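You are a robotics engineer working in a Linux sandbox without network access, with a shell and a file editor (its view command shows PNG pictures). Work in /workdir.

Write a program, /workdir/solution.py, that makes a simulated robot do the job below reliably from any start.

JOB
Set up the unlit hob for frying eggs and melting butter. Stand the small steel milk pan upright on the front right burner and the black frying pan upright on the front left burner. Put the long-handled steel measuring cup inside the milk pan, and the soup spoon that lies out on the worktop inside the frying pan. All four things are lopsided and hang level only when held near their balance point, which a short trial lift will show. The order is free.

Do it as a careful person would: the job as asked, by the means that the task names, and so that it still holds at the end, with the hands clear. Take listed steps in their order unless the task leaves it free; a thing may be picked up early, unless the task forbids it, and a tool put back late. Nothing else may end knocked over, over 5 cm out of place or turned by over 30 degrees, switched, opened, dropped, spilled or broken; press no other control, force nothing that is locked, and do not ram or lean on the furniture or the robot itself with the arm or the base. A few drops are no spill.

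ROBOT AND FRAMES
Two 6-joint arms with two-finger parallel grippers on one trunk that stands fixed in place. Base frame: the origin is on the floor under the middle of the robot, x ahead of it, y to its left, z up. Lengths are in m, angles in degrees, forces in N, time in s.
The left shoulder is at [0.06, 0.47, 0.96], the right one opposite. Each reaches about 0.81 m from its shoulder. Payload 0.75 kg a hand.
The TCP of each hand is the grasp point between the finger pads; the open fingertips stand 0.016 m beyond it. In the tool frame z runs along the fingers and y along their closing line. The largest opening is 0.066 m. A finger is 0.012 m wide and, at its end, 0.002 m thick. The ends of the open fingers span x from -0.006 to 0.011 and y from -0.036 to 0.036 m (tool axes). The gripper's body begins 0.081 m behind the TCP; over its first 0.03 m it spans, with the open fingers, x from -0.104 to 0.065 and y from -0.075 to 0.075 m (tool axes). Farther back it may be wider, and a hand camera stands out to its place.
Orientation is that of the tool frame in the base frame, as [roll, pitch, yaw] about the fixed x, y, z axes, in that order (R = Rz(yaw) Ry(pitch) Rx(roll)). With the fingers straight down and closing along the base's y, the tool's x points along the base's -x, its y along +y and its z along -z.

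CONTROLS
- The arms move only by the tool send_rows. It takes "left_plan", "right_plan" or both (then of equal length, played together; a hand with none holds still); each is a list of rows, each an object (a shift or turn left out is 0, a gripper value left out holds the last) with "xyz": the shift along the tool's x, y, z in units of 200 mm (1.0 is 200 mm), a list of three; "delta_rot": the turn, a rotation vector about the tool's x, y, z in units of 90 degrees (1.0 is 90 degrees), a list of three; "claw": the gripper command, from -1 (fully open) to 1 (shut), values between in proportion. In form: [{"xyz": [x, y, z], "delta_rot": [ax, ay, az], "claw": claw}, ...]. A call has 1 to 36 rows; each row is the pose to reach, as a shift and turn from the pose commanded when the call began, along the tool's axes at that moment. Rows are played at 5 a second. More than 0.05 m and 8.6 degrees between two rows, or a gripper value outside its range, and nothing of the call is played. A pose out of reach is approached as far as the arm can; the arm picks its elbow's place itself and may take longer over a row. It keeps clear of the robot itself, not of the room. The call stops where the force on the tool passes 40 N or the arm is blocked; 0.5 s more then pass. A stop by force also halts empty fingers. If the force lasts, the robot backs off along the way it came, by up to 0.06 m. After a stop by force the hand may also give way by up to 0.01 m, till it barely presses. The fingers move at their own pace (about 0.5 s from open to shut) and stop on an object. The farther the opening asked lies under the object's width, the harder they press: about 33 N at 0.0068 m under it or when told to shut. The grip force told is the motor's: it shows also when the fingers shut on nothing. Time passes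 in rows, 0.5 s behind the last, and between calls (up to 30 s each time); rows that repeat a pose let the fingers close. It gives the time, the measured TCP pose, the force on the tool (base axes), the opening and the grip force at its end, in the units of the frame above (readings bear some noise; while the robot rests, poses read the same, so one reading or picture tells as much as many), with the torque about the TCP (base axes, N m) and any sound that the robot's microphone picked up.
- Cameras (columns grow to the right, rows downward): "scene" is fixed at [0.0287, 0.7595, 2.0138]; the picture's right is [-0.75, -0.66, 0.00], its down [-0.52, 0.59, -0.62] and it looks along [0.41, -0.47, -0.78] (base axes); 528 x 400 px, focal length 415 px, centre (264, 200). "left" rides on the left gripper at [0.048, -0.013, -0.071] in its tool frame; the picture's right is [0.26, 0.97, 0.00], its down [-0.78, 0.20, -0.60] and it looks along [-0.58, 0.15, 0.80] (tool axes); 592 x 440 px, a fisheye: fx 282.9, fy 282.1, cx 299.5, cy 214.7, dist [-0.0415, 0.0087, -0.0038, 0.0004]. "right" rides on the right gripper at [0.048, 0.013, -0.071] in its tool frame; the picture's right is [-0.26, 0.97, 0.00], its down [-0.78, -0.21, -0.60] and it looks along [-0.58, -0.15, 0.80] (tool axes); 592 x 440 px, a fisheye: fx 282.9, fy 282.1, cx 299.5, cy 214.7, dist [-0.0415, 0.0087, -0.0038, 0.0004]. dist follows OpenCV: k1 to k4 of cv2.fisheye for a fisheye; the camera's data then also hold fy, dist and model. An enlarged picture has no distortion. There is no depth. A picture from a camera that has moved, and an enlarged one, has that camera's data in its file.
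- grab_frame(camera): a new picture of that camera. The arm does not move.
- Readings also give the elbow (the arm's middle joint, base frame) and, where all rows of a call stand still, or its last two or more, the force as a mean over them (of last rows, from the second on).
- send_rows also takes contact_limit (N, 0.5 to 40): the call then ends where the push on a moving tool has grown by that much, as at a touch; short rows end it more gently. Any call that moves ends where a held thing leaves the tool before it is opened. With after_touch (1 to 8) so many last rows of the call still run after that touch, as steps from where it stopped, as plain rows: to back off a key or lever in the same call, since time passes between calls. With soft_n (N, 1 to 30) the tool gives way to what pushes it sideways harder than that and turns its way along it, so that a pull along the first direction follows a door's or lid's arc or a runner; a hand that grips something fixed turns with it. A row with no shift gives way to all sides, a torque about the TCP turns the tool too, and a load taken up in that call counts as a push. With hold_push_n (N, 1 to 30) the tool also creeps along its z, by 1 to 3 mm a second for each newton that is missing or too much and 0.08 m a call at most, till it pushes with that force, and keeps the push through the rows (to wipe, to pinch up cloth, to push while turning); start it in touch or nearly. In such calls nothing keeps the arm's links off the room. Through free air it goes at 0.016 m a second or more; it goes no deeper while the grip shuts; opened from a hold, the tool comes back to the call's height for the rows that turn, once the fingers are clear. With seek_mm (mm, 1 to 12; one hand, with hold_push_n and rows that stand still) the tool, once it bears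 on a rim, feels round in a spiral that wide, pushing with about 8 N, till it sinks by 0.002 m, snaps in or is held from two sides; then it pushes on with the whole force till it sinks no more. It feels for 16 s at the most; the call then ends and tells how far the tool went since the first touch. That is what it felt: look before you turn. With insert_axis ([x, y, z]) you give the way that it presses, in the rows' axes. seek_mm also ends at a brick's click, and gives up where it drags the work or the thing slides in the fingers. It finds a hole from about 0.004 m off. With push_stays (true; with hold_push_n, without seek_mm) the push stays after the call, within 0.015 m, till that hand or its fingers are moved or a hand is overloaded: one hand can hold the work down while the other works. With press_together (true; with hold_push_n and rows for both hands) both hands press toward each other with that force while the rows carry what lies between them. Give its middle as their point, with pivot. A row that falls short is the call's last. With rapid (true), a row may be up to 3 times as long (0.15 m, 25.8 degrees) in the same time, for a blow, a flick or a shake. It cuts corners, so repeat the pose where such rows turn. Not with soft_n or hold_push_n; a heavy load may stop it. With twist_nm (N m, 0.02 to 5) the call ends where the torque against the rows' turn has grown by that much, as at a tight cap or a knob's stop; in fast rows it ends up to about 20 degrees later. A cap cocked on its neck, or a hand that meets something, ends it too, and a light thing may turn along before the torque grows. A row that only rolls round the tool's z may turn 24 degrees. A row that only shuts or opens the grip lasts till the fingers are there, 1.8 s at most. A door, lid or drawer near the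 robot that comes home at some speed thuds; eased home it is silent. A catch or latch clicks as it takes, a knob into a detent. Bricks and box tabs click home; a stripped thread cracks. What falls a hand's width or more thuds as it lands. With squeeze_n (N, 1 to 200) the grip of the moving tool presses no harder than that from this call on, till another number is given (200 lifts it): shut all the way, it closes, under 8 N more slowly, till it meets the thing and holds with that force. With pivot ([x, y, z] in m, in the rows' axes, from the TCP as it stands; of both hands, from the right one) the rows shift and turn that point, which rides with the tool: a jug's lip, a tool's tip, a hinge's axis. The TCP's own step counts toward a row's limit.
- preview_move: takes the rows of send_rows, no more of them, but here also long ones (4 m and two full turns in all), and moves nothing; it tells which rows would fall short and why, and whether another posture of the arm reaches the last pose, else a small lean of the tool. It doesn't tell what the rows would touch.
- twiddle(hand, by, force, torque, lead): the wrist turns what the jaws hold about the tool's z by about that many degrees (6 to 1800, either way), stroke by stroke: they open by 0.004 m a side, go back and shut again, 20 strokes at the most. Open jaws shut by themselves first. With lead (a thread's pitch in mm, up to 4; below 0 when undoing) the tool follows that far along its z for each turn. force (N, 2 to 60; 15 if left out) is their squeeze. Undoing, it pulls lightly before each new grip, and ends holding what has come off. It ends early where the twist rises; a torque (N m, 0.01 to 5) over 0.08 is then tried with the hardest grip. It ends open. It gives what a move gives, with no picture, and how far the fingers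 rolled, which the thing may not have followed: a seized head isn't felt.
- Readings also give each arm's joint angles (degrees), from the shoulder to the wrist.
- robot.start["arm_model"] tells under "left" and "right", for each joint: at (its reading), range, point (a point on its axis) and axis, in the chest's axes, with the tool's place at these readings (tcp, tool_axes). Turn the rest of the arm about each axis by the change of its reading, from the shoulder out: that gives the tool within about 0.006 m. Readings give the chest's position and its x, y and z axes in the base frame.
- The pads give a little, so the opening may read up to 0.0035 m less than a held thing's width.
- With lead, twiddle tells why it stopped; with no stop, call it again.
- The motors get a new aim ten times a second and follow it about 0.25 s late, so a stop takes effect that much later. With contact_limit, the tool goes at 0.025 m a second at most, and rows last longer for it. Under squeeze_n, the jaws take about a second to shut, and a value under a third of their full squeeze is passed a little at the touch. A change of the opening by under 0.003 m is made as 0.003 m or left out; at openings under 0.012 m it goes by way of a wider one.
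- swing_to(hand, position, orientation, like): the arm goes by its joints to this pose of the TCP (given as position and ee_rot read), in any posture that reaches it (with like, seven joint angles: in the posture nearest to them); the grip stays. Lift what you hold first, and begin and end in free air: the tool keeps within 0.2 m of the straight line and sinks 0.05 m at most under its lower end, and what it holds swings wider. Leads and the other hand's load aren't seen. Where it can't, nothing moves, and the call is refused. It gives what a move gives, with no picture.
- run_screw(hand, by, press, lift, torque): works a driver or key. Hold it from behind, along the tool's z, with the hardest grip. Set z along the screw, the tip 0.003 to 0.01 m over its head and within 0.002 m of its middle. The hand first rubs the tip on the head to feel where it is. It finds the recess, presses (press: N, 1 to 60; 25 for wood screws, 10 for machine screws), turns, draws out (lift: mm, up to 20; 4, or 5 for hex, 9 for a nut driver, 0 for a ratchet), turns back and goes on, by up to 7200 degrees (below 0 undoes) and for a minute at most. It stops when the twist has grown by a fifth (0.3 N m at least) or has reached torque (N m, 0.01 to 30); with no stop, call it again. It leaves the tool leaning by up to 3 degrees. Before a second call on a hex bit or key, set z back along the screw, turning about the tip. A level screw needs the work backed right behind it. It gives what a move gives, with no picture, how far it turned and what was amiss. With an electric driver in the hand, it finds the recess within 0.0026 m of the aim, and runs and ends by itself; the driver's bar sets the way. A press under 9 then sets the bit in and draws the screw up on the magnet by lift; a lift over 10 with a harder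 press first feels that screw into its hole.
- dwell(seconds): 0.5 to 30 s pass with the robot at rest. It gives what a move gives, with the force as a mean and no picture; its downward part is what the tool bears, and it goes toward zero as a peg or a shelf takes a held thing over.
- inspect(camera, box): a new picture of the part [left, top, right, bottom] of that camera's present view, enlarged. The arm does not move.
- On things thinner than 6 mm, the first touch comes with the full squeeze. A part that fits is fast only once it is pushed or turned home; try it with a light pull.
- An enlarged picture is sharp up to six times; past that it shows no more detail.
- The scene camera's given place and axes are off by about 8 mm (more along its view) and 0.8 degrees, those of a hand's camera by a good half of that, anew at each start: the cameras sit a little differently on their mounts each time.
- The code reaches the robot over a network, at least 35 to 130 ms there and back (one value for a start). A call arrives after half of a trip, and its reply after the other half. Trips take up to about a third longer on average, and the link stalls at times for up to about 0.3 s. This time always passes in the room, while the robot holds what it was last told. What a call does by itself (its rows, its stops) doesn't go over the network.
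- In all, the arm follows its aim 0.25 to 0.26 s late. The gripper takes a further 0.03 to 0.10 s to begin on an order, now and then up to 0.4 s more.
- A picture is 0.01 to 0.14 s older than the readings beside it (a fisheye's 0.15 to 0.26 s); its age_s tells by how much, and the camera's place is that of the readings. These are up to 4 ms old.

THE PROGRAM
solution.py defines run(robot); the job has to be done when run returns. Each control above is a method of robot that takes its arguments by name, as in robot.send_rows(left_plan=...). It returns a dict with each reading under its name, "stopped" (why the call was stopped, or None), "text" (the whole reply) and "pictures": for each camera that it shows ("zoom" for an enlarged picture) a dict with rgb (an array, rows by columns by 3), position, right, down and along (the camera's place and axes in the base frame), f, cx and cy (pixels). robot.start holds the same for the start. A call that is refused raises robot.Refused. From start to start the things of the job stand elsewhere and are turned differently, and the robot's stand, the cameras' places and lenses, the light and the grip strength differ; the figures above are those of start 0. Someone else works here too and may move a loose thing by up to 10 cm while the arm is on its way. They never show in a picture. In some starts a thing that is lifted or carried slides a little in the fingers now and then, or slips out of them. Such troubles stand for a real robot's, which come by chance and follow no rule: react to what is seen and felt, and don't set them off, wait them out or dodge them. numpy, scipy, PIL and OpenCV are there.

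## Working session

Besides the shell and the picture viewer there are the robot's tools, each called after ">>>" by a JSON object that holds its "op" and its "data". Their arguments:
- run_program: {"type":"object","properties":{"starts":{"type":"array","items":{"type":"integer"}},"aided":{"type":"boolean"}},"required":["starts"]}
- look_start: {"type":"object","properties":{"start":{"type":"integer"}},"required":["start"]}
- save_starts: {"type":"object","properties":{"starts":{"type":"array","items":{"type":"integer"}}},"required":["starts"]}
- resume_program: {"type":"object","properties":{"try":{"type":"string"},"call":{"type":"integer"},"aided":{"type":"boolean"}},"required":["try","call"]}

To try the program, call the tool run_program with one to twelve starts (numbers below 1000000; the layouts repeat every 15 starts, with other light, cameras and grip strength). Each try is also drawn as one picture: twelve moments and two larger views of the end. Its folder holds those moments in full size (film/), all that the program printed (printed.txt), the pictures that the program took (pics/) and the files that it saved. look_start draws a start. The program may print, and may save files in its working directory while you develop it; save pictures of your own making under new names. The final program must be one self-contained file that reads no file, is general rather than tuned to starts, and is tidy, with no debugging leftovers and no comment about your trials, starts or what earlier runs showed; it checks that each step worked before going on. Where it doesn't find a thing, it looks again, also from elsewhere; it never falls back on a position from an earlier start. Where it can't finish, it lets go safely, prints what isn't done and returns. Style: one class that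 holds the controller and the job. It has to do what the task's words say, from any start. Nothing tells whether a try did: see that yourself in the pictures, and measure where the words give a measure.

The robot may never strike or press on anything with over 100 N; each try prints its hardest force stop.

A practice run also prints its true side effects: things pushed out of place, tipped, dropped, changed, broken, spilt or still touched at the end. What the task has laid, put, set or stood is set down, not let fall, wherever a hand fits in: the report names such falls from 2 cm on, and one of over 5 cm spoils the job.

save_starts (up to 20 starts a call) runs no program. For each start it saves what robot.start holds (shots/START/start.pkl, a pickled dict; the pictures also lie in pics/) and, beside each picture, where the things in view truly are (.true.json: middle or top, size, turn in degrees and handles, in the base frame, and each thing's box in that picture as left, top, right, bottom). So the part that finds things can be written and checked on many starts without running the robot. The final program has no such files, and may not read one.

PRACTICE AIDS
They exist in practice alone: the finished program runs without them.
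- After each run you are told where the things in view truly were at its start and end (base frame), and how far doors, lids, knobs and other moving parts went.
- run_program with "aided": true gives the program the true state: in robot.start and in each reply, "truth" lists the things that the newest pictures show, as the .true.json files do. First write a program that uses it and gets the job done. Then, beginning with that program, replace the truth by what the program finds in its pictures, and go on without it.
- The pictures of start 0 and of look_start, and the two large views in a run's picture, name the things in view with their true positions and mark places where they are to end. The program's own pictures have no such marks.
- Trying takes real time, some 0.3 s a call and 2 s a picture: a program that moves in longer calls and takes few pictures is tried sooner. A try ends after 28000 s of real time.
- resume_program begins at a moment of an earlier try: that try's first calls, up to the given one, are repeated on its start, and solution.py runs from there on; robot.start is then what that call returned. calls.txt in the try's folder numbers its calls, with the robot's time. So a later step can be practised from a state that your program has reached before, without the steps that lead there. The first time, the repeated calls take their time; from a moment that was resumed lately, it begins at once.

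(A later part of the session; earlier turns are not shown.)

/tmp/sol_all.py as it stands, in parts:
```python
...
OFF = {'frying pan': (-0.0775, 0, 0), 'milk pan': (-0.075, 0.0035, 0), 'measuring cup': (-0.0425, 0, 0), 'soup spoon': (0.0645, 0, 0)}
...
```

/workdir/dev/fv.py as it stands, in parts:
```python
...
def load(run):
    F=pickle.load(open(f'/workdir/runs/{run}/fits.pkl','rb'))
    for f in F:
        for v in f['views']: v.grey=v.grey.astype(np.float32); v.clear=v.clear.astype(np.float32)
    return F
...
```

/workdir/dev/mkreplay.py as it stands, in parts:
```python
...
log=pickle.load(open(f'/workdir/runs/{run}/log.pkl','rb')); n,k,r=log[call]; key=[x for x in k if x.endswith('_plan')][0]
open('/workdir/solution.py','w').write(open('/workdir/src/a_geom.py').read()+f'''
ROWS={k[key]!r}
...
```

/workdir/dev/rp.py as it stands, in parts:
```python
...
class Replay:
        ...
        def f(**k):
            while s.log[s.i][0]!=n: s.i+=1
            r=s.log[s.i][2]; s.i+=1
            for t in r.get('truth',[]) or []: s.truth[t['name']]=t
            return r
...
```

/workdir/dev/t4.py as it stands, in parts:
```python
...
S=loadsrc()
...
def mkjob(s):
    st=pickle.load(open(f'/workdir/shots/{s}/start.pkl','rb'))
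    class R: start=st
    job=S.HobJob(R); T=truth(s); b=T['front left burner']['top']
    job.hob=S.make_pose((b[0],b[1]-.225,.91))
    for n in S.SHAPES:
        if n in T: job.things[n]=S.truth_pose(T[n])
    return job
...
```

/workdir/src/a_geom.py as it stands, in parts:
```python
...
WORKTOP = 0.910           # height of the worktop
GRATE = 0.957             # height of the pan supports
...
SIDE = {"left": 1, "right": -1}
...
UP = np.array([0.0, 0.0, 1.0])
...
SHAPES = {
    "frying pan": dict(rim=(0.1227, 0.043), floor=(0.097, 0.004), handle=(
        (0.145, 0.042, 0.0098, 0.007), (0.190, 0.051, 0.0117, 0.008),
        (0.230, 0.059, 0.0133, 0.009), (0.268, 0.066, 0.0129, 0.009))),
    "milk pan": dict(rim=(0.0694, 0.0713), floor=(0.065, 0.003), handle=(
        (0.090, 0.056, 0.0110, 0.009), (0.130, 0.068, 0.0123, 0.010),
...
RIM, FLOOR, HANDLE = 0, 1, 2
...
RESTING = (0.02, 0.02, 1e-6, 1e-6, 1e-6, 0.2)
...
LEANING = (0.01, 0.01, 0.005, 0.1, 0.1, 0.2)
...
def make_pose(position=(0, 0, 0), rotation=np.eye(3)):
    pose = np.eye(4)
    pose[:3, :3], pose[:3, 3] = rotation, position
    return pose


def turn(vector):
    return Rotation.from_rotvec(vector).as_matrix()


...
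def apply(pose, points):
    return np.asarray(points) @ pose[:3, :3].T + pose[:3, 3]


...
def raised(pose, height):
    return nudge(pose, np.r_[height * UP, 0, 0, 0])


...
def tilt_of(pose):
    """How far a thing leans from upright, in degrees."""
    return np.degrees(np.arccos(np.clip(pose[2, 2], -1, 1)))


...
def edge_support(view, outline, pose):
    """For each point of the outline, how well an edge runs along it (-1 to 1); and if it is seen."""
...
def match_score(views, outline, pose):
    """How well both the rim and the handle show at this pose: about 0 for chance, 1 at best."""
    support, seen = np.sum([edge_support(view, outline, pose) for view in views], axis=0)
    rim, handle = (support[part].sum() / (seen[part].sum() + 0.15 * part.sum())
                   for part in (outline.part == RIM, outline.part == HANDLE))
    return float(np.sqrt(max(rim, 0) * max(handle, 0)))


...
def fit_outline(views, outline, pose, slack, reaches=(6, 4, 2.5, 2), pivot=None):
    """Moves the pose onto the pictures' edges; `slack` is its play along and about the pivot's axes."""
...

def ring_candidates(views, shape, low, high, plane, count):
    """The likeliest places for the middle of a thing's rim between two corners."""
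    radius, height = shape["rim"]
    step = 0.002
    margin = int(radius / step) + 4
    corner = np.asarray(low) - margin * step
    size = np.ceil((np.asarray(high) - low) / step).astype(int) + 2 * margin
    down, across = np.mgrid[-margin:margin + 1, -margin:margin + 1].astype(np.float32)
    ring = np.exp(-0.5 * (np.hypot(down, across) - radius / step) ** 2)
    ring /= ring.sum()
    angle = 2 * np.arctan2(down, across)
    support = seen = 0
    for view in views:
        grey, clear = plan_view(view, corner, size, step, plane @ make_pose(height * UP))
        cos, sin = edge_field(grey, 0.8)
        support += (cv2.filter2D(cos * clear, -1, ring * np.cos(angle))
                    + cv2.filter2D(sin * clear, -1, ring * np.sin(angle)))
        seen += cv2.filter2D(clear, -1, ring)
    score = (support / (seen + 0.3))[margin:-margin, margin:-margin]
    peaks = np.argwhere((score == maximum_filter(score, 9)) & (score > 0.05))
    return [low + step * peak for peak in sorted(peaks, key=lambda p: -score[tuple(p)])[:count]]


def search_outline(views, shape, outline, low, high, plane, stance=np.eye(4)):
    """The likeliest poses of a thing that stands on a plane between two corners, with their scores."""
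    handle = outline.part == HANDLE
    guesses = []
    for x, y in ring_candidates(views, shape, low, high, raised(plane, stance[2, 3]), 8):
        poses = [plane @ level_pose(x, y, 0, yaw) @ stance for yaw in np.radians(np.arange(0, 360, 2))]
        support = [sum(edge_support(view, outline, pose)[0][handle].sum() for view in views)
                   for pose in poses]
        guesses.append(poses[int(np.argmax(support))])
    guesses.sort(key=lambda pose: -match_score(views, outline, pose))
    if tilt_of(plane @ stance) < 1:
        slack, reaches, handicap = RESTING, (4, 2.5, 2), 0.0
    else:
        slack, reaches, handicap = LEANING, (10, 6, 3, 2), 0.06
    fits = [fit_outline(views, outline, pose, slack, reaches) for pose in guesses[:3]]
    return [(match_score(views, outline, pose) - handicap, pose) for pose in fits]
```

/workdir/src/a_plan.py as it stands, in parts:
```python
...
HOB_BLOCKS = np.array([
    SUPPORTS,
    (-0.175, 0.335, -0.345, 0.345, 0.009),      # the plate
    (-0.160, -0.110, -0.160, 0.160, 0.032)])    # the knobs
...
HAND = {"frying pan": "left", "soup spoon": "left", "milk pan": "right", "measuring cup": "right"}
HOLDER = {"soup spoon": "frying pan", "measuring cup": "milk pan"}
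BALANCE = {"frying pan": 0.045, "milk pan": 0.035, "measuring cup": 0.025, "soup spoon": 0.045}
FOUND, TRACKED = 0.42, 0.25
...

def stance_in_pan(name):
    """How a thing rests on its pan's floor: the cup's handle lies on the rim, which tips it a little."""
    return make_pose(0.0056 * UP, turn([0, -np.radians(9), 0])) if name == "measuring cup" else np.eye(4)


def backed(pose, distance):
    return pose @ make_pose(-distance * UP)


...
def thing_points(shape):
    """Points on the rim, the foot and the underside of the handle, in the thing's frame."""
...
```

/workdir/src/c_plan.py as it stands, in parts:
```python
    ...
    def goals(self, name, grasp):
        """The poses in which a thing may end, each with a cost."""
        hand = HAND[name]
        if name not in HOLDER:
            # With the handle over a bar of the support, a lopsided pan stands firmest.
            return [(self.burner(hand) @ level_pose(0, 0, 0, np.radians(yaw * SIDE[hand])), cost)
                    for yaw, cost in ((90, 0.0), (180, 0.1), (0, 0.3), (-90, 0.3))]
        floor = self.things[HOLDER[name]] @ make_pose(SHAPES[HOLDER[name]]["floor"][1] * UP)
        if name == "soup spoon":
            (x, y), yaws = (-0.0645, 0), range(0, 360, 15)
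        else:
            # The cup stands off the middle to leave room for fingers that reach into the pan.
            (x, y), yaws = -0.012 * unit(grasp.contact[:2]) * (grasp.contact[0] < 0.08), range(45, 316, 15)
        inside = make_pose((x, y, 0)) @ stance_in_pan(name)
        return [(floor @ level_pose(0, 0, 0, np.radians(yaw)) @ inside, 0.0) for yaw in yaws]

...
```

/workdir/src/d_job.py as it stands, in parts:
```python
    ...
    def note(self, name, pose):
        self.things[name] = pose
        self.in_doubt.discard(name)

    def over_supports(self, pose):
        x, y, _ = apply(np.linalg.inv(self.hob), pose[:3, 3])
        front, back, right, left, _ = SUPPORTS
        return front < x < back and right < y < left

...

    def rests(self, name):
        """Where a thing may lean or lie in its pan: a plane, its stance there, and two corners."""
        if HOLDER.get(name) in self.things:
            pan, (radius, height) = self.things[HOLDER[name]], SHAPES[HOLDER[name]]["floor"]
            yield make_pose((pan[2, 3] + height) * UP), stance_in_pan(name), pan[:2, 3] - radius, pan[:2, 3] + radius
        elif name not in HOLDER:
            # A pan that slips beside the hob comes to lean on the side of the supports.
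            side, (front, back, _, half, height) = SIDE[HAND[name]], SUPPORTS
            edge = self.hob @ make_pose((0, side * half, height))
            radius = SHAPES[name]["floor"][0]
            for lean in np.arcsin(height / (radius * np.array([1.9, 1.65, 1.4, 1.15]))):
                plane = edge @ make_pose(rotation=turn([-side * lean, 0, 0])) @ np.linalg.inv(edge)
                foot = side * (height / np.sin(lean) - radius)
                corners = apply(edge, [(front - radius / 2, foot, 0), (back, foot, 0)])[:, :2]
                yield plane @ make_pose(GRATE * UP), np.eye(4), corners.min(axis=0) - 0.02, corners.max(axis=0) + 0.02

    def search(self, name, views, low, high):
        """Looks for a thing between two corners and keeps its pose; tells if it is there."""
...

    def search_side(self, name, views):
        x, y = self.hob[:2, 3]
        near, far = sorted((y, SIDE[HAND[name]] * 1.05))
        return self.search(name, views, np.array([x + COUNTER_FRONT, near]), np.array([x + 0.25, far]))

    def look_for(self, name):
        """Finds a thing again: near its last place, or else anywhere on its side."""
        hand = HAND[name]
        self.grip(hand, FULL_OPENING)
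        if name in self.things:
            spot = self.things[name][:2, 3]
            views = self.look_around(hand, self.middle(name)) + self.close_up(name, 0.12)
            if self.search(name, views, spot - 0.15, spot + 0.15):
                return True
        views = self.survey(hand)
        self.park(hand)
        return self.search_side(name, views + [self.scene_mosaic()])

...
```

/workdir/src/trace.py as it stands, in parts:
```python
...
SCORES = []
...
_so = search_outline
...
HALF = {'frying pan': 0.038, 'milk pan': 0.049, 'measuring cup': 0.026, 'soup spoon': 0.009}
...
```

>>> {"op": "run_program", "data": {"starts": [1,4,7,8,10], "aided": true}}

```text
start 1: the program ran to its end; ended at 257 s after 228 calls; force stops 0; side effects: none; picture: runs/012_start1/film.png
truly, at the start (base frame, m): milk pan middle [0.474, -0.535, 0.959], turned 152.0 degrees; front right burner top [0.587, -0.31, 0.957], turned -90.0 degrees; frying pan middle [0.55, 0.497, 0.948], turned 90.0 degrees; front left burner top [0.585, 0.14, 0.957], turned -90.0 degrees; measuring cup middle [0.399, -0.783, 0.936], turned 104.0 degrees; soup spoon middle [0.42, 0.6, 0.919], turned 0.0 degrees; front left burner knob middle [0.448, 0.047, 0.93], turned to 0.0 degrees (shut 0.0, open 180.0); back left burner knob middle [0.448, -0.019, 0.93], turned to 0.0 degrees (shut 0.0, open 180.0); middle burner knob middle [0.448, -0.085, 0.93], turned to 0.0 degrees (shut 0.0, open 180.0); oven function knob middle [0.316, -0.015, 0.812], turned to -0.0 degrees (shut 0.0, open 180.0); back right burner knob middle [0.448, -0.151, 0.93], turned to 0.0 degrees (shut 0.0, open 180.0); front left burner cap middle [0.585, 0.14, 0.938], turned -90.0 degrees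; front right burner knob middle [0.448, -0.217, 0.93], turned to 0.0 degrees (shut 0.0, open 180.0); oven temperature knob middle [0.316, -0.205, 0.812], turned to 0.0 degrees (shut 0.0, open 290.0)
truly, at the end (base frame, m): milk pan middle [0.585, -0.386, 1.006], turned -90.0 degrees; front right burner top [0.587, -0.309, 0.957], turned -90.0 degrees; frying pan middle [0.583, 0.217, 0.995], turned 90.0 degrees; front left burner top [0.585, 0.14, 0.957], turned -90.0 degrees; measuring cup middle [0.399, -0.783, 0.936], turned 104.0 degrees; soup spoon middle [0.42, 0.6, 0.919], turned 0.0 degrees; oven temperature knob middle [0.316, -0.205, 0.812], turned to 0.0 degrees (shut 0.0, open 290.0); front right burner knob middle [0.448, -0.217, 0.93], turned to 0.0 degrees (shut 0.0, open 180.0); back right burner knob middle [0.448, -0.151, 0.93], turned to 0.0 degrees (shut 0.0, open 180.0); middle burner knob middle [0.448, -0.085, 0.93], turned to 0.0 degrees (shut 0.0, open 180.0)
truly, parts that move: front left burner knob turns from 0 (shut) to 180 (open) degrees: 0 at the start, 0 to 0 on the way, 0 at the end; back left burner knob turns from 0 (shut) to 180 (open) degrees: 0 at the start, 0 to 0 on the way, 0 at the end; middle burner knob turns from 0 (shut) to 180 (open) degrees: 0 at the start, 0 to 0 on the way, 0 at the end; oven function knob turns from 0 (shut) to 180 (open) degrees: -0 at the start, -0 to -0 on the way, -0 at the end; back right burner knob turns from 0 (shut) to 180 (open) degrees: 0 at the start, 0 to 0 on the way, 0 at the end; front right burner knob turns from 0 (shut) to 180 (open) degrees: 0 at the start, 0 to 0 on the way, 0 at the end; oven temperature knob turns from 0 (shut) to 290 (open) degrees: 0 at the start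, 0 to 0 on the way, 0 at the end; kettle switch turns from 0 (shut) to 14 (open) degrees: -0 at the start, -0 to -0 on the way, -0 at the end
provoke frying pan d 0.055 z 0.986
fail firmly_held frying pan t 55
fail carry frying pan t 55
fail track milk pan t 139
fail reach milk pan t 139
provoke milk pan d 0.020 z 0.983
fail firmly_held milk pan t 190
fail carry milk pan t 190

start 4: the program ran to its end; ended at 252 s after 220 calls; force stops 0; side effects: none; picture: runs/012_start4/film.png
truly, at the start (base frame, m): milk pan middle [0.409, -0.476, 0.959], turned 3.0 degrees; front right burner top [0.535, -0.26, 0.957], turned -90.0 degrees; frying pan middle [0.528, 0.52, 0.948], turned 92.0 degrees; front left burner top [0.535, 0.19, 0.957], turned -90.0 degrees; measuring cup middle [0.346, -0.768, 0.936], turned -166.0 degrees; soup spoon middle [0.309, 0.73, 0.919], turned 110.0 degrees; front left burner knob middle [0.398, 0.097, 0.93], turned to 0.0 degrees (shut 0.0, open 180.0); back left burner knob middle [0.398, 0.031, 0.93], turned to 0.0 degrees (shut 0.0, open 180.0); middle burner knob middle [0.398, -0.035, 0.93], turned to 0.0 degrees (shut 0.0, open 180.0); back right burner knob middle [0.398, -0.101, 0.93], turned to 0.0 degrees (shut 0.0, open 180.0); oven function knob middle [0.266, 0.035, 0.812], turned to -0.0 degrees (shut 0.0, open 180.0); front left burner cap middle [0.535, 0.19, 0.938], turned -90.0 degrees; front right burner knob middle [0.398, -0.167, 0.93], turned to 0.0 degrees (shut 0.0, open 180.0); kettle switch middle [0.622, -0.683, 0.948], turned to -0.0 degrees (shut 0.0, open 14.0); top cutlery drawer middle [0.478, -0.655, 0.775], slid to 0.0 (shut 0.0, open 0.433); left pan support middle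 [0.64, 0.188, 0.938], turned -90.0 degrees
truly, at the end (base frame, m): milk pan middle [0.533, -0.335, 1.006], turned -90.0 degrees; front right burner top [0.535, -0.26, 0.957], turned -90.0 degrees; frying pan middle [0.535, 0.268, 0.995], turned 89.0 degrees; front left burner top [0.535, 0.19, 0.957], turned -90.0 degrees; measuring cup middle [0.346, -0.768, 0.936], turned -166.0 degrees; soup spoon middle [0.309, 0.73, 0.919], turned 110.0 degrees; oven temperature knob middle [0.266, -0.155, 0.812], turned to 0.0 degrees (shut 0.0, open 290.0); front right burner knob middle [0.398, -0.167, 0.93], turned to 0.0 degrees (shut 0.0, open 180.0); back right burner knob middle [0.398, -0.101, 0.93], turned to 0.0 degrees (shut 0.0, open 180.0); front left burner knob middle [0.398, 0.097, 0.93], turned to 0.0 degrees (shut 0.0, open 180.0); middle burner knob middle [0.398, -0.035, 0.93], turned to 0.0 degrees (shut 0.0, open 180.0); back left burner knob middle [0.398, 0.031, 0.93], turned to 0.0 degrees (shut 0.0, open 180.0)
truly, parts that move: front left burner knob turns from 0 (shut) to 180 (open) degrees: 0 at the start, 0 to 0 on the way, 0 at the end; back left burner knob turns from 0 (shut) to 180 (open) degrees: 0 at the start, 0 to 0 on the way, 0 at the end; middle burner knob turns from 0 (shut) to 180 (open) degrees: 0 at the start, 0 to 0 on the way, 0 at the end; back right burner knob turns from 0 (shut) to 180 (open) degrees: 0 at the start, 0 to 0 on the way, 0 at the end; oven function knob turns from 0 (shut) to 180 (open) degrees: -0 at the start, -0 to -0 on the way, -0 at the end; front right burner knob turns from 0 (shut) to 180 (open) degrees: 0 at the start, 0 to 0 on the way, 0 at the end; kettle switch turns from 0 (shut) to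 14 (open) degrees: -0 at the start, -0 to -0 on the way, -0 at the end; top cutlery drawer slides from 0 (shut) to 433 (open) mm: 0 at the start, 0 to 0 on the way, 0 at the end
provoke frying pan d 0.074 z 0.983
fail firmly_held frying pan t 56
fail carry frying pan t 56
fail track milk pan t 146
fail reach milk pan t 146
provoke milk pan d 0.037 z 0.988
fail firmly_held milk pan t 188
fail carry milk pan t 188

start 7: the program ran to its end; ended at 370 s after 301 calls; force stops 1, the hardest at 40 N; side effects: none; picture: runs/012_start7/film.png
truly, at the start (base frame, m): milk pan middle [0.398, -0.477, 0.959], turned 178.0 degrees; front right burner top [0.585, -0.26, 0.957], turned -90.0 degrees; frying pan middle [0.55, 0.547, 0.948], turned 90.0 degrees; front left burner top [0.585, 0.19, 0.957], turned -90.0 degrees; measuring cup middle [0.471, -0.762, 0.936], turned -47.0 degrees; soup spoon middle [0.348, 0.62, 0.919], turned 85.0 degrees; front left burner knob middle [0.448, 0.097, 0.93], turned to 0.0 degrees (shut 0.0, open 180.0); back left burner knob middle [0.448, 0.031, 0.93], turned to 0.0 degrees (shut 0.0, open 180.0); back right burner knob middle [0.448, -0.101, 0.93], turned to 0.0 degrees (shut 0.0, open 180.0); front right burner knob middle [0.448, -0.167, 0.93], turned to 0.0 degrees (shut 0.0, open 180.0); middle burner knob middle [0.448, -0.035, 0.93], turned to 0.0 degrees (shut 0.0, open 180.0); oven temperature knob middle [0.316, -0.155, 0.812], turned to 0.0 degrees (shut 0.0, open 290.0); oven function knob middle [0.316, 0.035, 0.812], turned to -0.0 degrees (shut 0.0, open 180.0); front left burner cap middle [0.585, 0.19, 0.938], turned -90.0 degrees; front right burner cap middle [0.585, -0.26,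 0.938], turned -90.0 degrees
truly, at the end (base frame, m): milk pan middle [0.342, -0.338, 0.955], turned -169.0 degrees; front right burner top [0.619, -0.259, 0.957], turned -91.0 degrees; frying pan middle [0.593, 0.264, 0.995], turned 83.0 degrees; front left burner top [0.608, 0.182, 0.957], turned -92.0 degrees; measuring cup middle [0.471, -0.762, 0.936], turned -47.0 degrees; soup spoon middle [0.348, 0.62, 0.919], turned 85.0 degrees; oven temperature knob middle [0.316, -0.155, 0.812], turned to 0.0 degrees (shut 0.0, open 290.0); front right burner knob middle [0.448, -0.167, 0.93], turned to 0.0 degrees (shut 0.0, open 180.0); back right burner knob middle [0.448, -0.101, 0.93], turned to 0.0 degrees (shut 0.0, open 180.0); oven function knob middle [0.316, 0.035, 0.812], turned to -0.0 degrees (shut 0.0, open 180.0); front left burner knob middle [0.448, 0.097, 0.93], turned to 0.0 degrees (shut 0.0, open 180.0); middle burner knob middle [0.448, -0.035, 0.93], turned to 0.0 degrees (shut 0.0, open 180.0)
truly, parts that move: front left burner knob turns from 0 (shut) to 180 (open) degrees: 0 at the start, 0 to 0 on the way, 0 at the end; back left burner knob turns from 0 (shut) to 180 (open) degrees: 0 at the start, 0 to 0 on the way, 0 at the end; back right burner knob turns from 0 (shut) to 180 (open) degrees: 0 at the start, 0 to 0 on the way, 0 at the end; front right burner knob turns from 0 (shut) to 180 (open) degrees: 0 at the start, 0 to 0 on the way, 0 at the end; middle burner knob turns from 0 (shut) to 180 (open) degrees: 0 at the start, 0 to 0 on the way, 0 at the end; oven temperature knob turns from 0 (shut) to 290 (open) degrees: 0 at the start, 0 to 0 on the way, 0 at the end; oven function knob turns from 0 (shut) to 180 (open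) degrees: -0 at the start, -0 to -0 on the way, -0 at the end; kettle switch turns from 0 (shut) to 14 (open) degrees: 0 at the start, 0 to 0 on the way, 0 at the end
provoke frying pan d 0.006 z 0.986
fail firmly_held frying pan t 64
fail carry frying pan t 64
provoke milk pan d 0.004 z 0.987
STOP 174.1 stopped in row 2 (right hand): the force on the tool passed its limit 
fail carry milk pan t 174
fail search milk pan t 190
fail search milk pan t 211
fail look_for milk pan t 211
fail search milk pan t 228
fail search milk pan t 281
fail search milk pan t 303
fail look_for milk pan t 303
fail search milk pan t 319
fail search milk pan t 331
fail search milk pan t 354
fail look_for milk pan t 354
Not done: the soup spoon isn't seen in its place.
Not done: the milk pan isn't seen in its place.
Not done: the measuring cup isn't seen in its place.

start 8: the program ran to its end; ended at 366 s after 303 calls; force stops 0; side effects: milk pan was dropped, not set down; milk pan was let fall 8 cm into its place; picture: runs/012_start8/film.png
truly, at the start (base frame, m): milk pan middle [0.389, -0.55, 0.959], turned -177.0 degrees; front right burner top [0.535, -0.31, 0.957], turned -90.0 degrees; frying pan middle [0.436, 0.404, 0.948], turned 175.0 degrees; front left burner top [0.535, 0.14, 0.957], turned -90.0 degrees; measuring cup middle [0.367, -0.718, 0.936], turned -166.0 degrees; soup spoon middle [0.37, 0.6, 0.919], turned 0.0 degrees; front right burner knob middle [0.398, -0.217, 0.93], turned to 0.0 degrees (shut 0.0, open 180.0); front left burner knob middle [0.398, 0.047, 0.93], turned to 0.0 degrees (shut 0.0, open 180.0); back right burner knob middle [0.398, -0.151, 0.93], turned to 0.0 degrees (shut 0.0, open 180.0); back left burner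 knob middle [0.398, -0.019, 0.93], turned to 0.0 degrees (shut 0.0, open 180.0); middle burner knob middle [0.398, -0.085, 0.93], turned to 0.0 degrees (shut 0.0, open 180.0); oven temperature knob middle [0.266, -0.205, 0.812], turned to -0.0 degrees (shut 0.0, open 290.0); front left burner cap middle [0.535, 0.14, 0.938], turned -90.0 degrees; front right burner cap middle [0.535, -0.31, 0.938], turned -90.0 degrees; right pan support middle [0.64, -0.308, 0.938], turned -90.0 degrees; left pan support middle [0.64, 0.138, 0.938], turned -90.0 degrees
truly, at the end (base frame, m): milk pan middle [0.383, -0.481, 0.95], turned -156.0 degrees; front right burner top [0.535, -0.31, 0.957], turned -90.0 degrees; frying pan middle [0.458, 0.139, 0.995], turned -179.0 degrees; front left burner top [0.535, 0.14, 0.957], turned -90.0 degrees; measuring cup middle [0.367, -0.718, 0.936], turned -166.0 degrees; soup spoon middle [0.37, 0.6, 0.919], turned 0.0 degrees; oven temperature knob middle [0.266, -0.205, 0.812], turned to -0.0 degrees (shut 0.0, open 290.0); front right burner knob middle [0.398, -0.217, 0.93], turned to 0.0 degrees (shut 0.0, open 180.0); back right burner knob middle [0.398, -0.151, 0.93], turned to 0.0 degrees (shut 0.0, open 180.0); middle burner knob middle [0.398, -0.085, 0.93], turned to 0.0 degrees (shut 0.0, open 180.0); front left burner knob middle [0.398, 0.047, 0.93], turned to 0.0 degrees (shut 0.0, open 180.0); oven function knob middle [0.266, -0.015, 0.812], turned to 0.0 degrees (shut 0.0, open 180.0); back left burner knob middle [0.398, -0.019, 0.93], turned to 0.0 degrees (shut 0.0, open 180.0)
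truly, parts that move: front right burner knob turns from 0 (shut) to 180 (open) degrees: 0 at the start, 0 to 0 on the way, 0 at the end; front left burner knob turns from 0 (shut) to 180 (open) degrees: 0 at the start, 0 to 0 on the way, 0 at the end; back right burner knob turns from 0 (shut) to 180 (open) degrees: 0 at the start, 0 to 0 on the way, 0 at the end; back left burner knob turns from 0 (shut) to 180 (open) degrees: 0 at the start, 0 to 0 on the way, 0 at the end; middle burner knob turns from 0 (shut) to 180 (open) degrees: 0 at the start, 0 to 0 on the way, 0 at the end; oven temperature knob turns from 0 (shut) to 290 (open) degrees: -0 at the start, -0 to -0 on the way, -0 at the end; oven function knob turns from 0 (shut) to 180 (open) degrees: 0 at the start, 0 to 0 on the way, 0 at the end; top cutlery drawer slides from 0 (shut) to 433 (open) mm: 0 at the start, 0 to 0 on the way, 0 at the end
provoke frying pan d -0.015 z 0.991
fail firmly_held frying pan t 52
fail carry frying pan t 52
fail search frying pan t 65
fail search frying pan t 84
fail look_for frying pan t 84
provoke milk pan d 0.014 z 0.994
fail firmly_held milk pan t 142
fail carry milk pan t 142
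fail search milk pan t 152
fail search milk pan t 173
fail look_for milk pan t 173
fail search milk pan t 189
fail firmly_held frying pan t 212
fail carry frying pan t 212
fail search frying pan t 264
fail search milk pan t 287
fail search milk pan t 306
fail look_for milk pan t 306
fail search milk pan t 321
fail search milk pan t 332
fail search milk pan t 352
fail look_for milk pan t 352
Not done: the soup spoon isn't seen in its place.
Not done: the milk pan isn't seen in its place.
Not done: the measuring cup isn't seen in its place.

start 10: the program ran to its end; ended at 239 s after 222 calls; force stops 0; side effects: none; picture: runs/012_start10/film.png
truly, at the start (base frame, m): milk pan middle [0.473, -0.425, 0.959], turned 90.0 degrees; front right burner top [0.585, -0.26, 0.957], turned -90.0 degrees; frying pan middle [0.55, 0.547, 0.948], turned 90.0 degrees; front left burner top [0.585, 0.19, 0.957], turned -90.0 degrees; measuring cup middle [0.488, -0.706, 0.936], turned 108.0 degrees; soup spoon middle [0.356, 0.671, 0.919], turned 103.0 degrees; front left burner knob middle [0.448, 0.097, 0.93], turned to 0.0 degrees (shut 0.0, open 180.0); back left burner knob middle [0.448, 0.031, 0.93], turned to 0.0 degrees (shut 0.0, open 180.0); back right burner knob middle [0.448, -0.101, 0.93], turned to 0.0 degrees (shut 0.0, open 180.0); front right burner knob middle [0.448, -0.167, 0.93], turned to 0.0 degrees (shut 0.0, open 180.0); middle burner knob middle [0.448, -0.035, 0.93], turned to 0.0 degrees (shut 0.0, open 180.0); oven temperature knob middle [0.316, -0.155, 0.812], turned to 0.0 degrees (shut 0.0, open 290.0); oven function knob middle [0.316, 0.035, 0.812], turned to -0.0 degrees (shut 0.0, open 180.0); front left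 burner cap middle [0.585, 0.19, 0.938], turned -90.0 degrees; front right burner cap middle [0.585, -0.26, 0.938], turned -90.0 degrees
truly, at the end (base frame, m): milk pan middle [0.589, -0.183, 1.006], turned 91.0 degrees; front right burner top [0.585, -0.26, 0.957], turned -90.0 degrees; frying pan middle [0.587, 0.265, 0.995], turned 88.0 degrees; front left burner top [0.585, 0.19, 0.957], turned -90.0 degrees; measuring cup middle [0.488, -0.706, 0.936], turned 108.0 degrees; soup spoon middle [0.356, 0.671, 0.919], turned 103.0 degrees; oven temperature knob middle [0.316, -0.155, 0.812], turned to 0.0 degrees (shut 0.0, open 290.0); front right burner knob middle [0.448, -0.167, 0.93], turned to 0.0 degrees (shut 0.0, open 180.0); front left burner knob middle [0.448, 0.097, 0.93], turned to 0.0 degrees (shut 0.0, open 180.0); back right burner knob middle [0.448, -0.101, 0.93], turned to 0.0 degrees (shut 0.0, open 180.0); oven function knob middle [0.316, 0.035, 0.812], turned to -0.0 degrees (shut 0.0, open 180.0); middle burner knob middle [0.448, -0.035, 0.93], turned to 0.0 degrees (shut 0.0, open 180.0); back left burner knob middle [0.448, 0.031, 0.93], turned to 0.0 degrees (shut 0.0, open 180.0)
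truly, parts that move: front left burner knob turns from 0 (shut) to 180 (open) degrees: 0 at the start, 0 to 0 on the way, 0 at the end; back left burner knob turns from 0 (shut) to 180 (open) degrees: 0 at the start, 0 to 0 on the way, 0 at the end; back right burner knob turns from 0 (shut) to 180 (open) degrees: 0 at the start, 0 to 0 on the way, 0 at the end; front right burner knob turns from 0 (shut) to 180 (open) degrees: 0 at the start, 0 to 0 on the way, 0 at the end; middle burner knob turns from 0 (shut) to 180 (open) degrees: 0 at the start, 0 to 0 on the way, 0 at the end; oven temperature knob turns from 0 (shut) to 290 (open) degrees: 0 at the start, 0 to 0 on the way, 0 at the end; oven function knob turns from 0 (shut) to 180 (open) degrees: -0 at the start, -0 to -0 on the way, -0 at the end; kettle switch turns from 0 (shut) to 14 (open) degrees: -0 at the start, -0 to -0 on the way, -0 at the end
provoke frying pan d 0.055 z 0.984
fail firmly_held frying pan t 54
fail carry frying pan t 54
provoke milk pan d 0.053 z 0.985
fail firmly_held milk pan t 163
fail carry milk pan t 163
fail search milk pan t 221
```

```bash
cd /workdir; for s in 1 4 7 8 10; do echo "== $s"; grep -E "PROVOKE|< search|PLAN|before opening" runs/012_start$s/say.txt | grep -v "spoon\|cup" | sed -e 's/ cpu.*//' -e 's/ #[0-9]* t .*//' -e 's/frying pan/FP/; s/milk pan/MP/' -e 's/\(\[\[\|, \[\)\([0-9.-]*\)[^]]*\]/ \2/g' | cut -c1-170 | awk '/PROVOKE/{c=4} c>0{print; c--}' ; done
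```

```text
== 1
PROVOKE FP d 0.055 z 0.986
  before opening FP [0.551, 0.382, 0.95] 101.0 tilt 18
  < search FP ok  0.36 0.37 0.26 0.56 0.56 0.55] #62 err [0.7, 1.3, -0.3] yaw -0.1 tilt 18.2/18 truth [0.551, 0.382, 0.95, 101.0, 0.849, 1.05] 
PLAN FP r 0.110 az   35 tilt 33 yaw  101>  90 cost 1.45
PROVOKE MP d 0.020 z 0.983
  before opening MP [0.481, -0.505, 0.952] -134.0 tilt 30
  < search MP ok  0.26 0.31 0.27 0.35 0.54 0.4] #180 err [0.6, 0.6, -1.2] yaw 1.1 tilt 29.4/30 truth [0.481, -0.505, 0.952, -134.0, 0.83, 1.074] 
PLAN MP r 0.067 az  -50 tilt 15 yaw -133> -90 cost 1.12
== 4
PROVOKE FP d 0.074 z 0.983
  before opening FP [0.513, 0.451, 0.949] 101.0 tilt 16
  < search FP ok  0.38 0.25 0.55 0.55 0.34 0.17] #59 err [0.7, 0.1, 1.2] yaw 0.2 tilt 16.3/16 truth [0.513, 0.451, 0.949, 101.0, 0.853, 1.046] 
PLAN FP r 0.110 az   35 tilt 33 yaw  101>  90 cost 1.33
PROVOKE MP d 0.037 z 0.988
  before opening MP [0.479, -0.473, 0.953] -51.0 tilt 25
  < search MP ok  0.3 0.37 0.24 0.56 0.56 0.3] #170 err [-1.4, 0.3, -0.3] yaw -0.6 tilt 24.4/25 truth [0.479, -0.473, 0.953, -51.0, 0.841, 1.064] 
PLAN MP r 0.067 az  -50 tilt  0 yaw  -51> -90 cost 1.02
== 7
PROVOKE FP d 0.006 z 0.986
  before opening FP [0.563, 0.386, 0.952] 91.0 tilt 19
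  < search FP ok  0.37 0.33 0.1 0.17 0.34 0.56] #66 err [23.8, -27.7, -0.6] yaw -0.1 tilt 19.2/19 truth [0.563, 0.386, 0.952, 91.0, 0.844, 1.06] 
PLAN FP r 0.110 az   35 tilt 33 yaw   91>  90 cost 1.43
PROVOKE MP d 0.004 z 0.987
  before opening MP [0.49, -0.321, 1.029] -174.0 tilt 28
  < search MP FAIL  0.26 0.25 0.07 0.13 0.12 0.12] #169 err [185.6, 24.6, 108.3] yaw -11.3 tilt 3.0/12 truth [0.342, -0.338, 0.955, -169.0, 0.876, 1.035] 
  < search MP FAIL  0.43 0.33 0.11 0.11 0.15 0.08] #190 err [185.6, 24.6, 108.3] yaw -11.3 tilt 3.0/12 truth [0.342, -0.338, 0.955, -169.0, 0.876, 1.035] 
== 8
PROVOKE FP d -0.015 z 0.991
  before opening FP [0.448, 0.237, 0.988] 174.0 tilt 5
  < search FP FAIL  0.34 0.35 0.06 0.04 0.1 0.26] #65 err [-2.3, -1.6, 47.1] yaw 2.6 tilt 2.6/5 truth [0.448, 0.237, 0.988, 174.0, 0.93, 1.046] 
  < search FP FAIL  0.41 0.36 0.06 0.11 0.21 0.17] #86 err [-2.3, -1.6, 47.1] yaw 2.6 tilt 2.6/5 truth [0.448, 0.237, 0.988, 174.0, 0.93, 1.046] 
PROVOKE MP d 0.014 z 0.994
  before opening MP [0.383, -0.481, 0.95] -156.0 tilt 33
  < search MP FAIL  0.3 0.25 0.23 0.16 0.16 0.25] #137 err [39.6, 51.5, 92.3] yaw -21.6 tilt 1.7/33 truth [0.383, -0.481, 0.95, -156.0, 0.821, 1.078] 
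  < search MP FAIL  0.47 0.4 0.13 0.17 0.16 0.19] #158 err [39.6, 51.5, 92.3] yaw -21.6 tilt 1.7/33 truth [0.383, -0.481, 0.95, -156.0, 0.821, 1.078] 
== 10
PROVOKE FP d 0.055 z 0.984
  before opening FP [0.571, 0.441, 0.95] 95.0 tilt 17
  < search FP ok  0.34 0.25 0.56 0.56 0.56 0.25] #64 err [1.1, 3.1, -0.2] yaw -0.3 tilt 17.5/17 truth [0.571, 0.441, 0.95, 95.0, 0.853, 1.046] 
PLAN FP r 0.110 az   35 tilt 33 yaw   95>  90 cost 1.32
PROVOKE MP d 0.053 z 0.985
  before opening MP [0.509, -0.365, 1.0] 77.0 tilt 19
  < search MP ok  0.67 0.28 0.22 0.21 0.22 0.09] #164 err [-0.6, 0.8, -0.0] yaw 0.6 tilt 0.0/0 truth [0.52, -0.384, 0.959, 76.0, 0.91, 1.008] 
PLAN MP r 0.067 az   45 tilt 15 yaw   77>  90 cost 1.38
```

View /workdir/runs/012_start7/film.png

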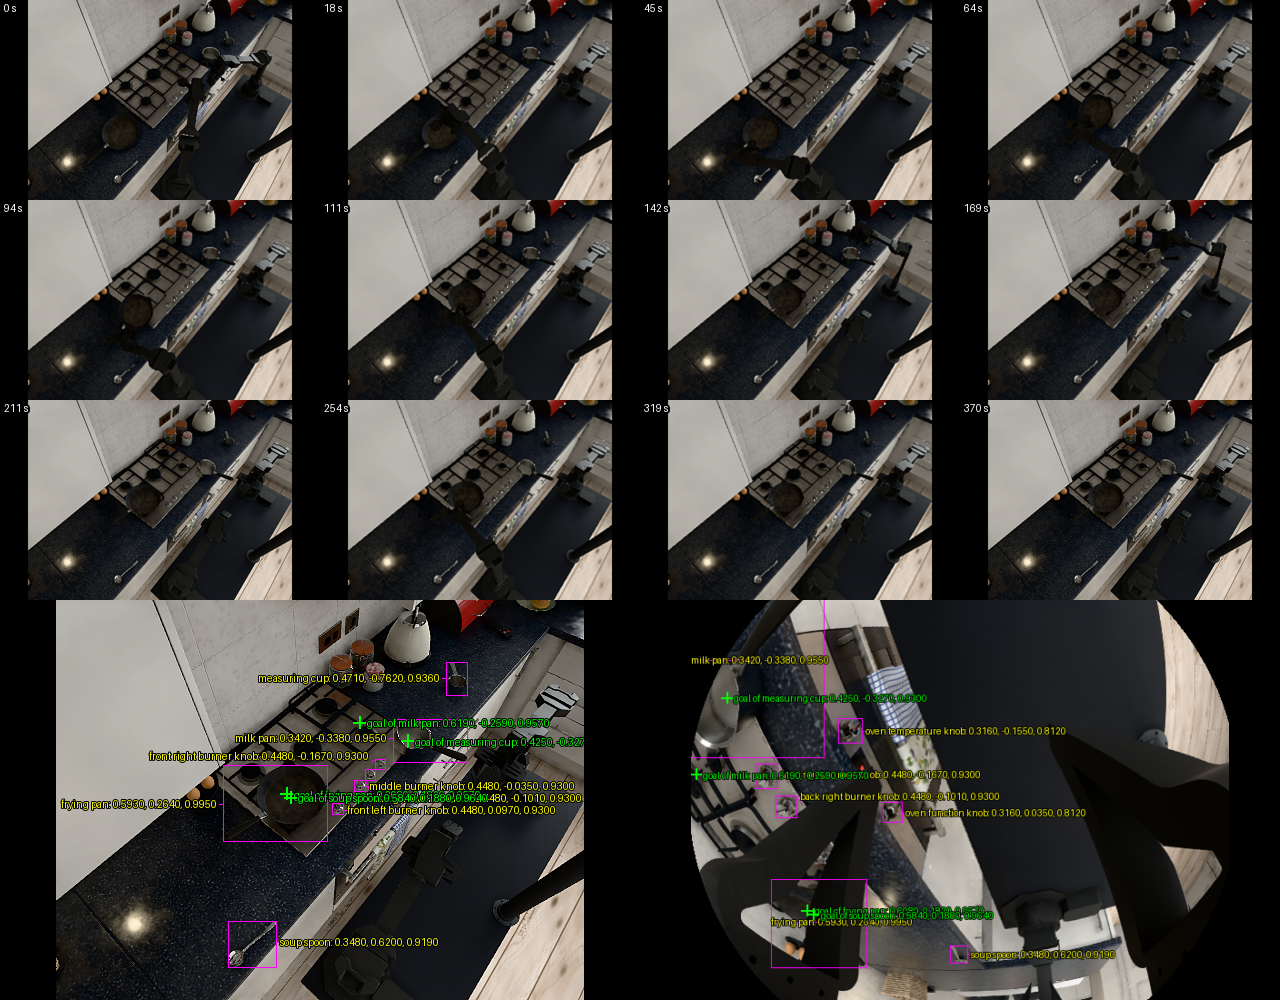

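```bash
cd /workdir && python3 - <<'E'
def sub(f, a, b):
    s = open(f).read(); assert s.count(a) == 1, (f, a, s.count(a)); open(f, 'w').write(s.replace(a, b))
g = 'src/a_geom.py'
sub(g, '''def ring_candidates(views, shape, low, high, plane, count):
    """The likeliest places for the middle of a thing's rim between two corners."""''',
'''def ring_candidates(views, shape, low, high, plane):
    """Places between two corners of a plane where a thing's rim may stand, with their scores."""''')
sub(g, '''    return [low + step * peak for peak in sorted(peaks, key=lambda p: -score[tuple(p)])[:count]]''',
'''    return [(score[i, j], plane @ make_pose((low[0] + step * i, low[1] + step * j, 0))) for i, j in peaks]''')
s = open(g).read()
i = s.index("def search_outline(")
s = s[:i] + '''def search_outline(views, shape, outline, low, high, planes, pitch=0.0):
    """The likeliest poses of a thing on these planes between two corners, with their scores.

    `pitch` is the angle by which its handle is raised.
    """
    rings = [ring for plane in planes for ring in ring_candidates(views, shape, low, high, plane)]
    stances = [make_pose(rotation=turn(yaw * UP) @ turn([0, -pitch, 0])) for yaw in np.radians(np.arange(0, 360, 2))]
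    handle, guesses = outline.part == HANDLE, []
    for _, place in sorted(rings, key=lambda ring: -ring[0])[:8]:
        support = [sum(edge_support(view, outline, place @ stance)[0][handle].sum() for view in views)
                   for stance in stances]
        guesses.append(place @ stances[int(np.argmax(support))])
    guesses.sort(key=lambda pose: -match_score(views, outline, pose))
    fits = []
    for guess in guesses[:3]:
        upright = tilt_of(guess) < 1
        pose = fit_outline(views, outline, guess, *((RESTING, (4, 2.5, 2)) if upright else (LEANING, (10, 6, 3, 2))))
        fits.append((match_score(views, outline, pose) - (0 if upright else 0.06), pose))
    return fits
'''
open(g, 'w').write(s)
p = 'src/a_plan.py'
s = open(p).read()
i, j = s.index("def stance_in_pan("), s.index("def backed(")
s = s[:i] + '''def leaning_planes(hob, side):
    """The planes in which a thing may lean on the front, the corner or this side of the hob."""
    for (front, _, _, half, top), leans in zip(HOB_BLOCKS, (range(6, 37, 6), (5, 11))):
        corner = hob @ make_pose((front, side * half, top))
        for downhill in map(heading, side * np.radians(np.linspace(90, 180, 5))):
            for lean in np.radians(leans):
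                tipped = corner @ make_pose(rotation=turn(lean * np.cross(UP, downhill)))
                yield tipped @ np.linalg.inv(corner) @ make_pose((WORKTOP + top) * UP)


''' + s[j:]
s = s.replace('''BALANCE = {''', '''# How a small thing rests in its pan, as height and pitch: the cup's handle lies on the rim.
IN_PAN = {"soup spoon": (0.0, 0.0), "measuring cup": (0.0056, np.radians(9))}
BALANCE = {''')
open(p, 'w').write(s)
sub('src/c_plan.py', "        inside = make_pose((x, y, 0)) @ stance_in_pan(name)\n", "        height, pitch = IN_PAN[name]\n        inside = make_pose((x, y, height), turn([0, -pitch, 0]))\n")
d = 'src/d_job.py'
s = open(d).read()
i, j = s.index("    def rests(self"), s.index("    def search_side(")
s = s[:i] + '''    def search(self, name, views, low, high, fallen=False):
        """Looks for a thing between two corners and keeps its pose; tells if it is there.

        One that may have fallen is also looked for in its pan, and leaning on the hob.
        """
        model = views, SHAPES[name], self.outlines[name]
        fits = [(score, pose) for level in (WORKTOP, GRATE)
                for score, pose in search_outline(*model, low, high, [make_pose(level * UP)])
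                if self.over_supports(pose) == (level == GRATE)]
        if fallen and HOLDER.get(name) in self.things:
            pan, (radius, floor), (height, pitch) = self.things[HOLDER[name]], SHAPES[HOLDER[name]]["floor"], IN_PAN[name]
            plane = make_pose((pan[2, 3] + floor + height) * UP)
            fits += search_outline(*model, pan[:2, 3] - radius, pan[:2, 3] + radius, [plane], pitch)
        if fallen and all(score < 0.55 for score, _ in fits):
            fits += [(score, pose) for score, pose in search_outline(*model, low, high, leaning_planes(self.hob, SIDE[HAND[name]]))
                     if apply(pose, thing_points(SHAPES[name]))[:, 2].min() > WORKTOP - 0.01]
        score, pose = max(fits, key=lambda fit: fit[0], default=(0.0, None))
        if score >= FOUND:
            self.note(name, pose)
        return score >= FOUND

''' + s[j:]
s = s.replace("if self.search(name, views, spot - 0.15, spot + 0.15):", "if self.search(name, views, spot - 0.15, spot + 0.15, True):")
open(d, 'w').write(s)
E
./build.sh; cd dev; sed -n 1,25p rp.py; cat > t16.py <<'E'
from t4 import *
import sys
from multiprocessing import Pool
def views_of(f): return [S.SimpleNamespace(**{**vars(v),'grey':v.grey.astype(np.float32),'clear':v.clear.astype(np.float32)}) for v in f['views']]
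def one(a):
    run,k=a; f=pickle.load(open(f'/workdir/runs/{run}/fits.pkl','rb'))[k]
    job=mkjob(0); job.hob=f['hob']; job.things=dict(f['things']); n=f['name']; t=f['truth']
    low,high=f['extra'][:2]; t0=time.process_time(); S.SCORES.clear()
    ok=job.search(n,views_of(f),low,high,True); p=job.things[n]
    c=S.apply(p,np.r_[-np.array(S.OFF[n][:2])*(-1 if n=='soup spoon' else 1),S.HALF[n]])
    return run,f['n'],n[:6],ok,[s[:3] for s in S.SCORES if isinstance(s,list)],np.round(1000*(c-S.apply(f['W'],t['centre']))).tolist(),'tilt %.0f/%s'%(S.tilt_of(p),t['tilt']),'%.1fs'%(time.process_time()-t0)
if __name__=='__main__':
    J=[]
    for run in sys.argv[1:]:
        F=pickle.load(open(f'/workdir/runs/{run}/fits.pkl','rb'))
        J+=[(run,k) for k,f in enumerate(F) if f['kind']=='search' and len(f['views'])==3][:5]
    for r in Pool(2).map(one,J): print(*r)
E
OMP_NUM_THREADS=1 python3 t16.py 012_start1 012_start4 012_start7 012_start8 012_start10 011_start33 011_start34 011_start35
```

```text
import sys,time,pickle,types
import numpy as np
def loadsrc(files=('a_geom.py','a_plan.py','b_core.py','c_plan.py','d_job.py','dev_tools.py')):
    m=types.ModuleType('sol'); exec(compile(''.join(open('/workdir/src/'+f).read() for f in files),'/tmp/sol_all.py','exec'),m.__dict__); 
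    open('/tmp/sol_all.py','w').write(''.join(open('/workdir/src/'+f).read() for f in files)); return m
class Replay:
    class Refused(Exception): pass
    def __init__(s,run):
        s.log=pickle.load(open(f'/workdir/runs/{run}/log.pkl','rb')); s.start=s.log[0][2]; s.i=1; s.truth={t['name']:t for t in s.start.get('truth',[])}
    def __getattr__(s,n):
        def f(**k):
            while s.log[s.i][0]!=n: s.i+=1
            r=s.log[s.i][2]; s.i+=1
            for t in r.get('truth',[]) or []: s.truth[t['name']]=t
            return r
        return f
def show(S,view,items,box=None,scale=1.0):
    import cv2
    g=np.exp(view.grey)-12; im=np.clip(255*(np.clip(g,0,None)/255)**0.6,0,255).astype(np.uint8); im=cv2.cvtColor(im,cv2.COLOR_GRAY2BGR)
    im=cv2.resize(im,None,fx=scale,fy=scale,interpolation=cv2.INTER_CUBIC)
    for o,p,col in items:
        if p is None: continue
        px,n,seen=S.silhouette(view,o,p)
        for u,s in zip(px,seen):
            if np.abs(u).max()<5000: cv2.circle(im,tuple(np.round((u+.5)*scale-.5).astype(int)),1,col if s else (255,0,0),-1)multiprocessing.pool.RemoteTraceback: 
"""
Traceback (most recent call last):
  File "/workdir/dev/t16.py", line 8, in one
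    low,high=f['extra'][:2]; t0=time.process_time(); S.SCORES.clear()
                                                     ^^^^^^^^
AttributeError: module 'sol' has no attribute 'SCORES'
"""

The above exception was the direct cause of the following exception:

Traceback (most recent call last):
  File "/workdir/dev/t16.py", line 17, in <module>
    for r in Pool(2).map(one,J): print(*r)
             ~~~~~~~~~~~^^^^^^^
AttributeError: module 'sol' has no attribute 'SCORES'
```

```bash
cd /workdir/dev && python3 - <<'E'
s=open('t16.py').read()
s=s.replace("def views_of","S.SCORES=[]; _so=S.search_outline\ndef so(*a):\n    r=_so(*a); S.SCORES.append([round(x[0],2) for x in r]); return r\nS.search_outline=so\ndef views_of")
open('t16.py','w').write(s)
E
OMP_NUM_THREADS=1 python3 t16.py 012_start1 012_start4 012_start7 012_start8 012_start10 011_start33 011_start34 011_start35
```

```text
multiprocessing.pool.RemoteTraceback: 
"""
Traceback (most recent call last):
  File "/workdir/dev/t16.py", line 14, in one
    c=S.apply(p,np.r_[-np.array(S.OFF[n][:2])*(-1 if n=='soup spoon' else 1),S.HALF[n]])
                                                                             ^^^^^^
AttributeError: module 'sol' has no attribute 'HALF'
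"""

The above exception was the direct cause of the following exception:

Traceback (most recent call last):
  File "/workdir/dev/t16.py", line 21, in <module>
    for r in Pool(2).map(one,J): print(*r)
             ~~~~~~~~~~~^^^^^^^
AttributeError: module 'sol' has no attribute 'HALF'
```

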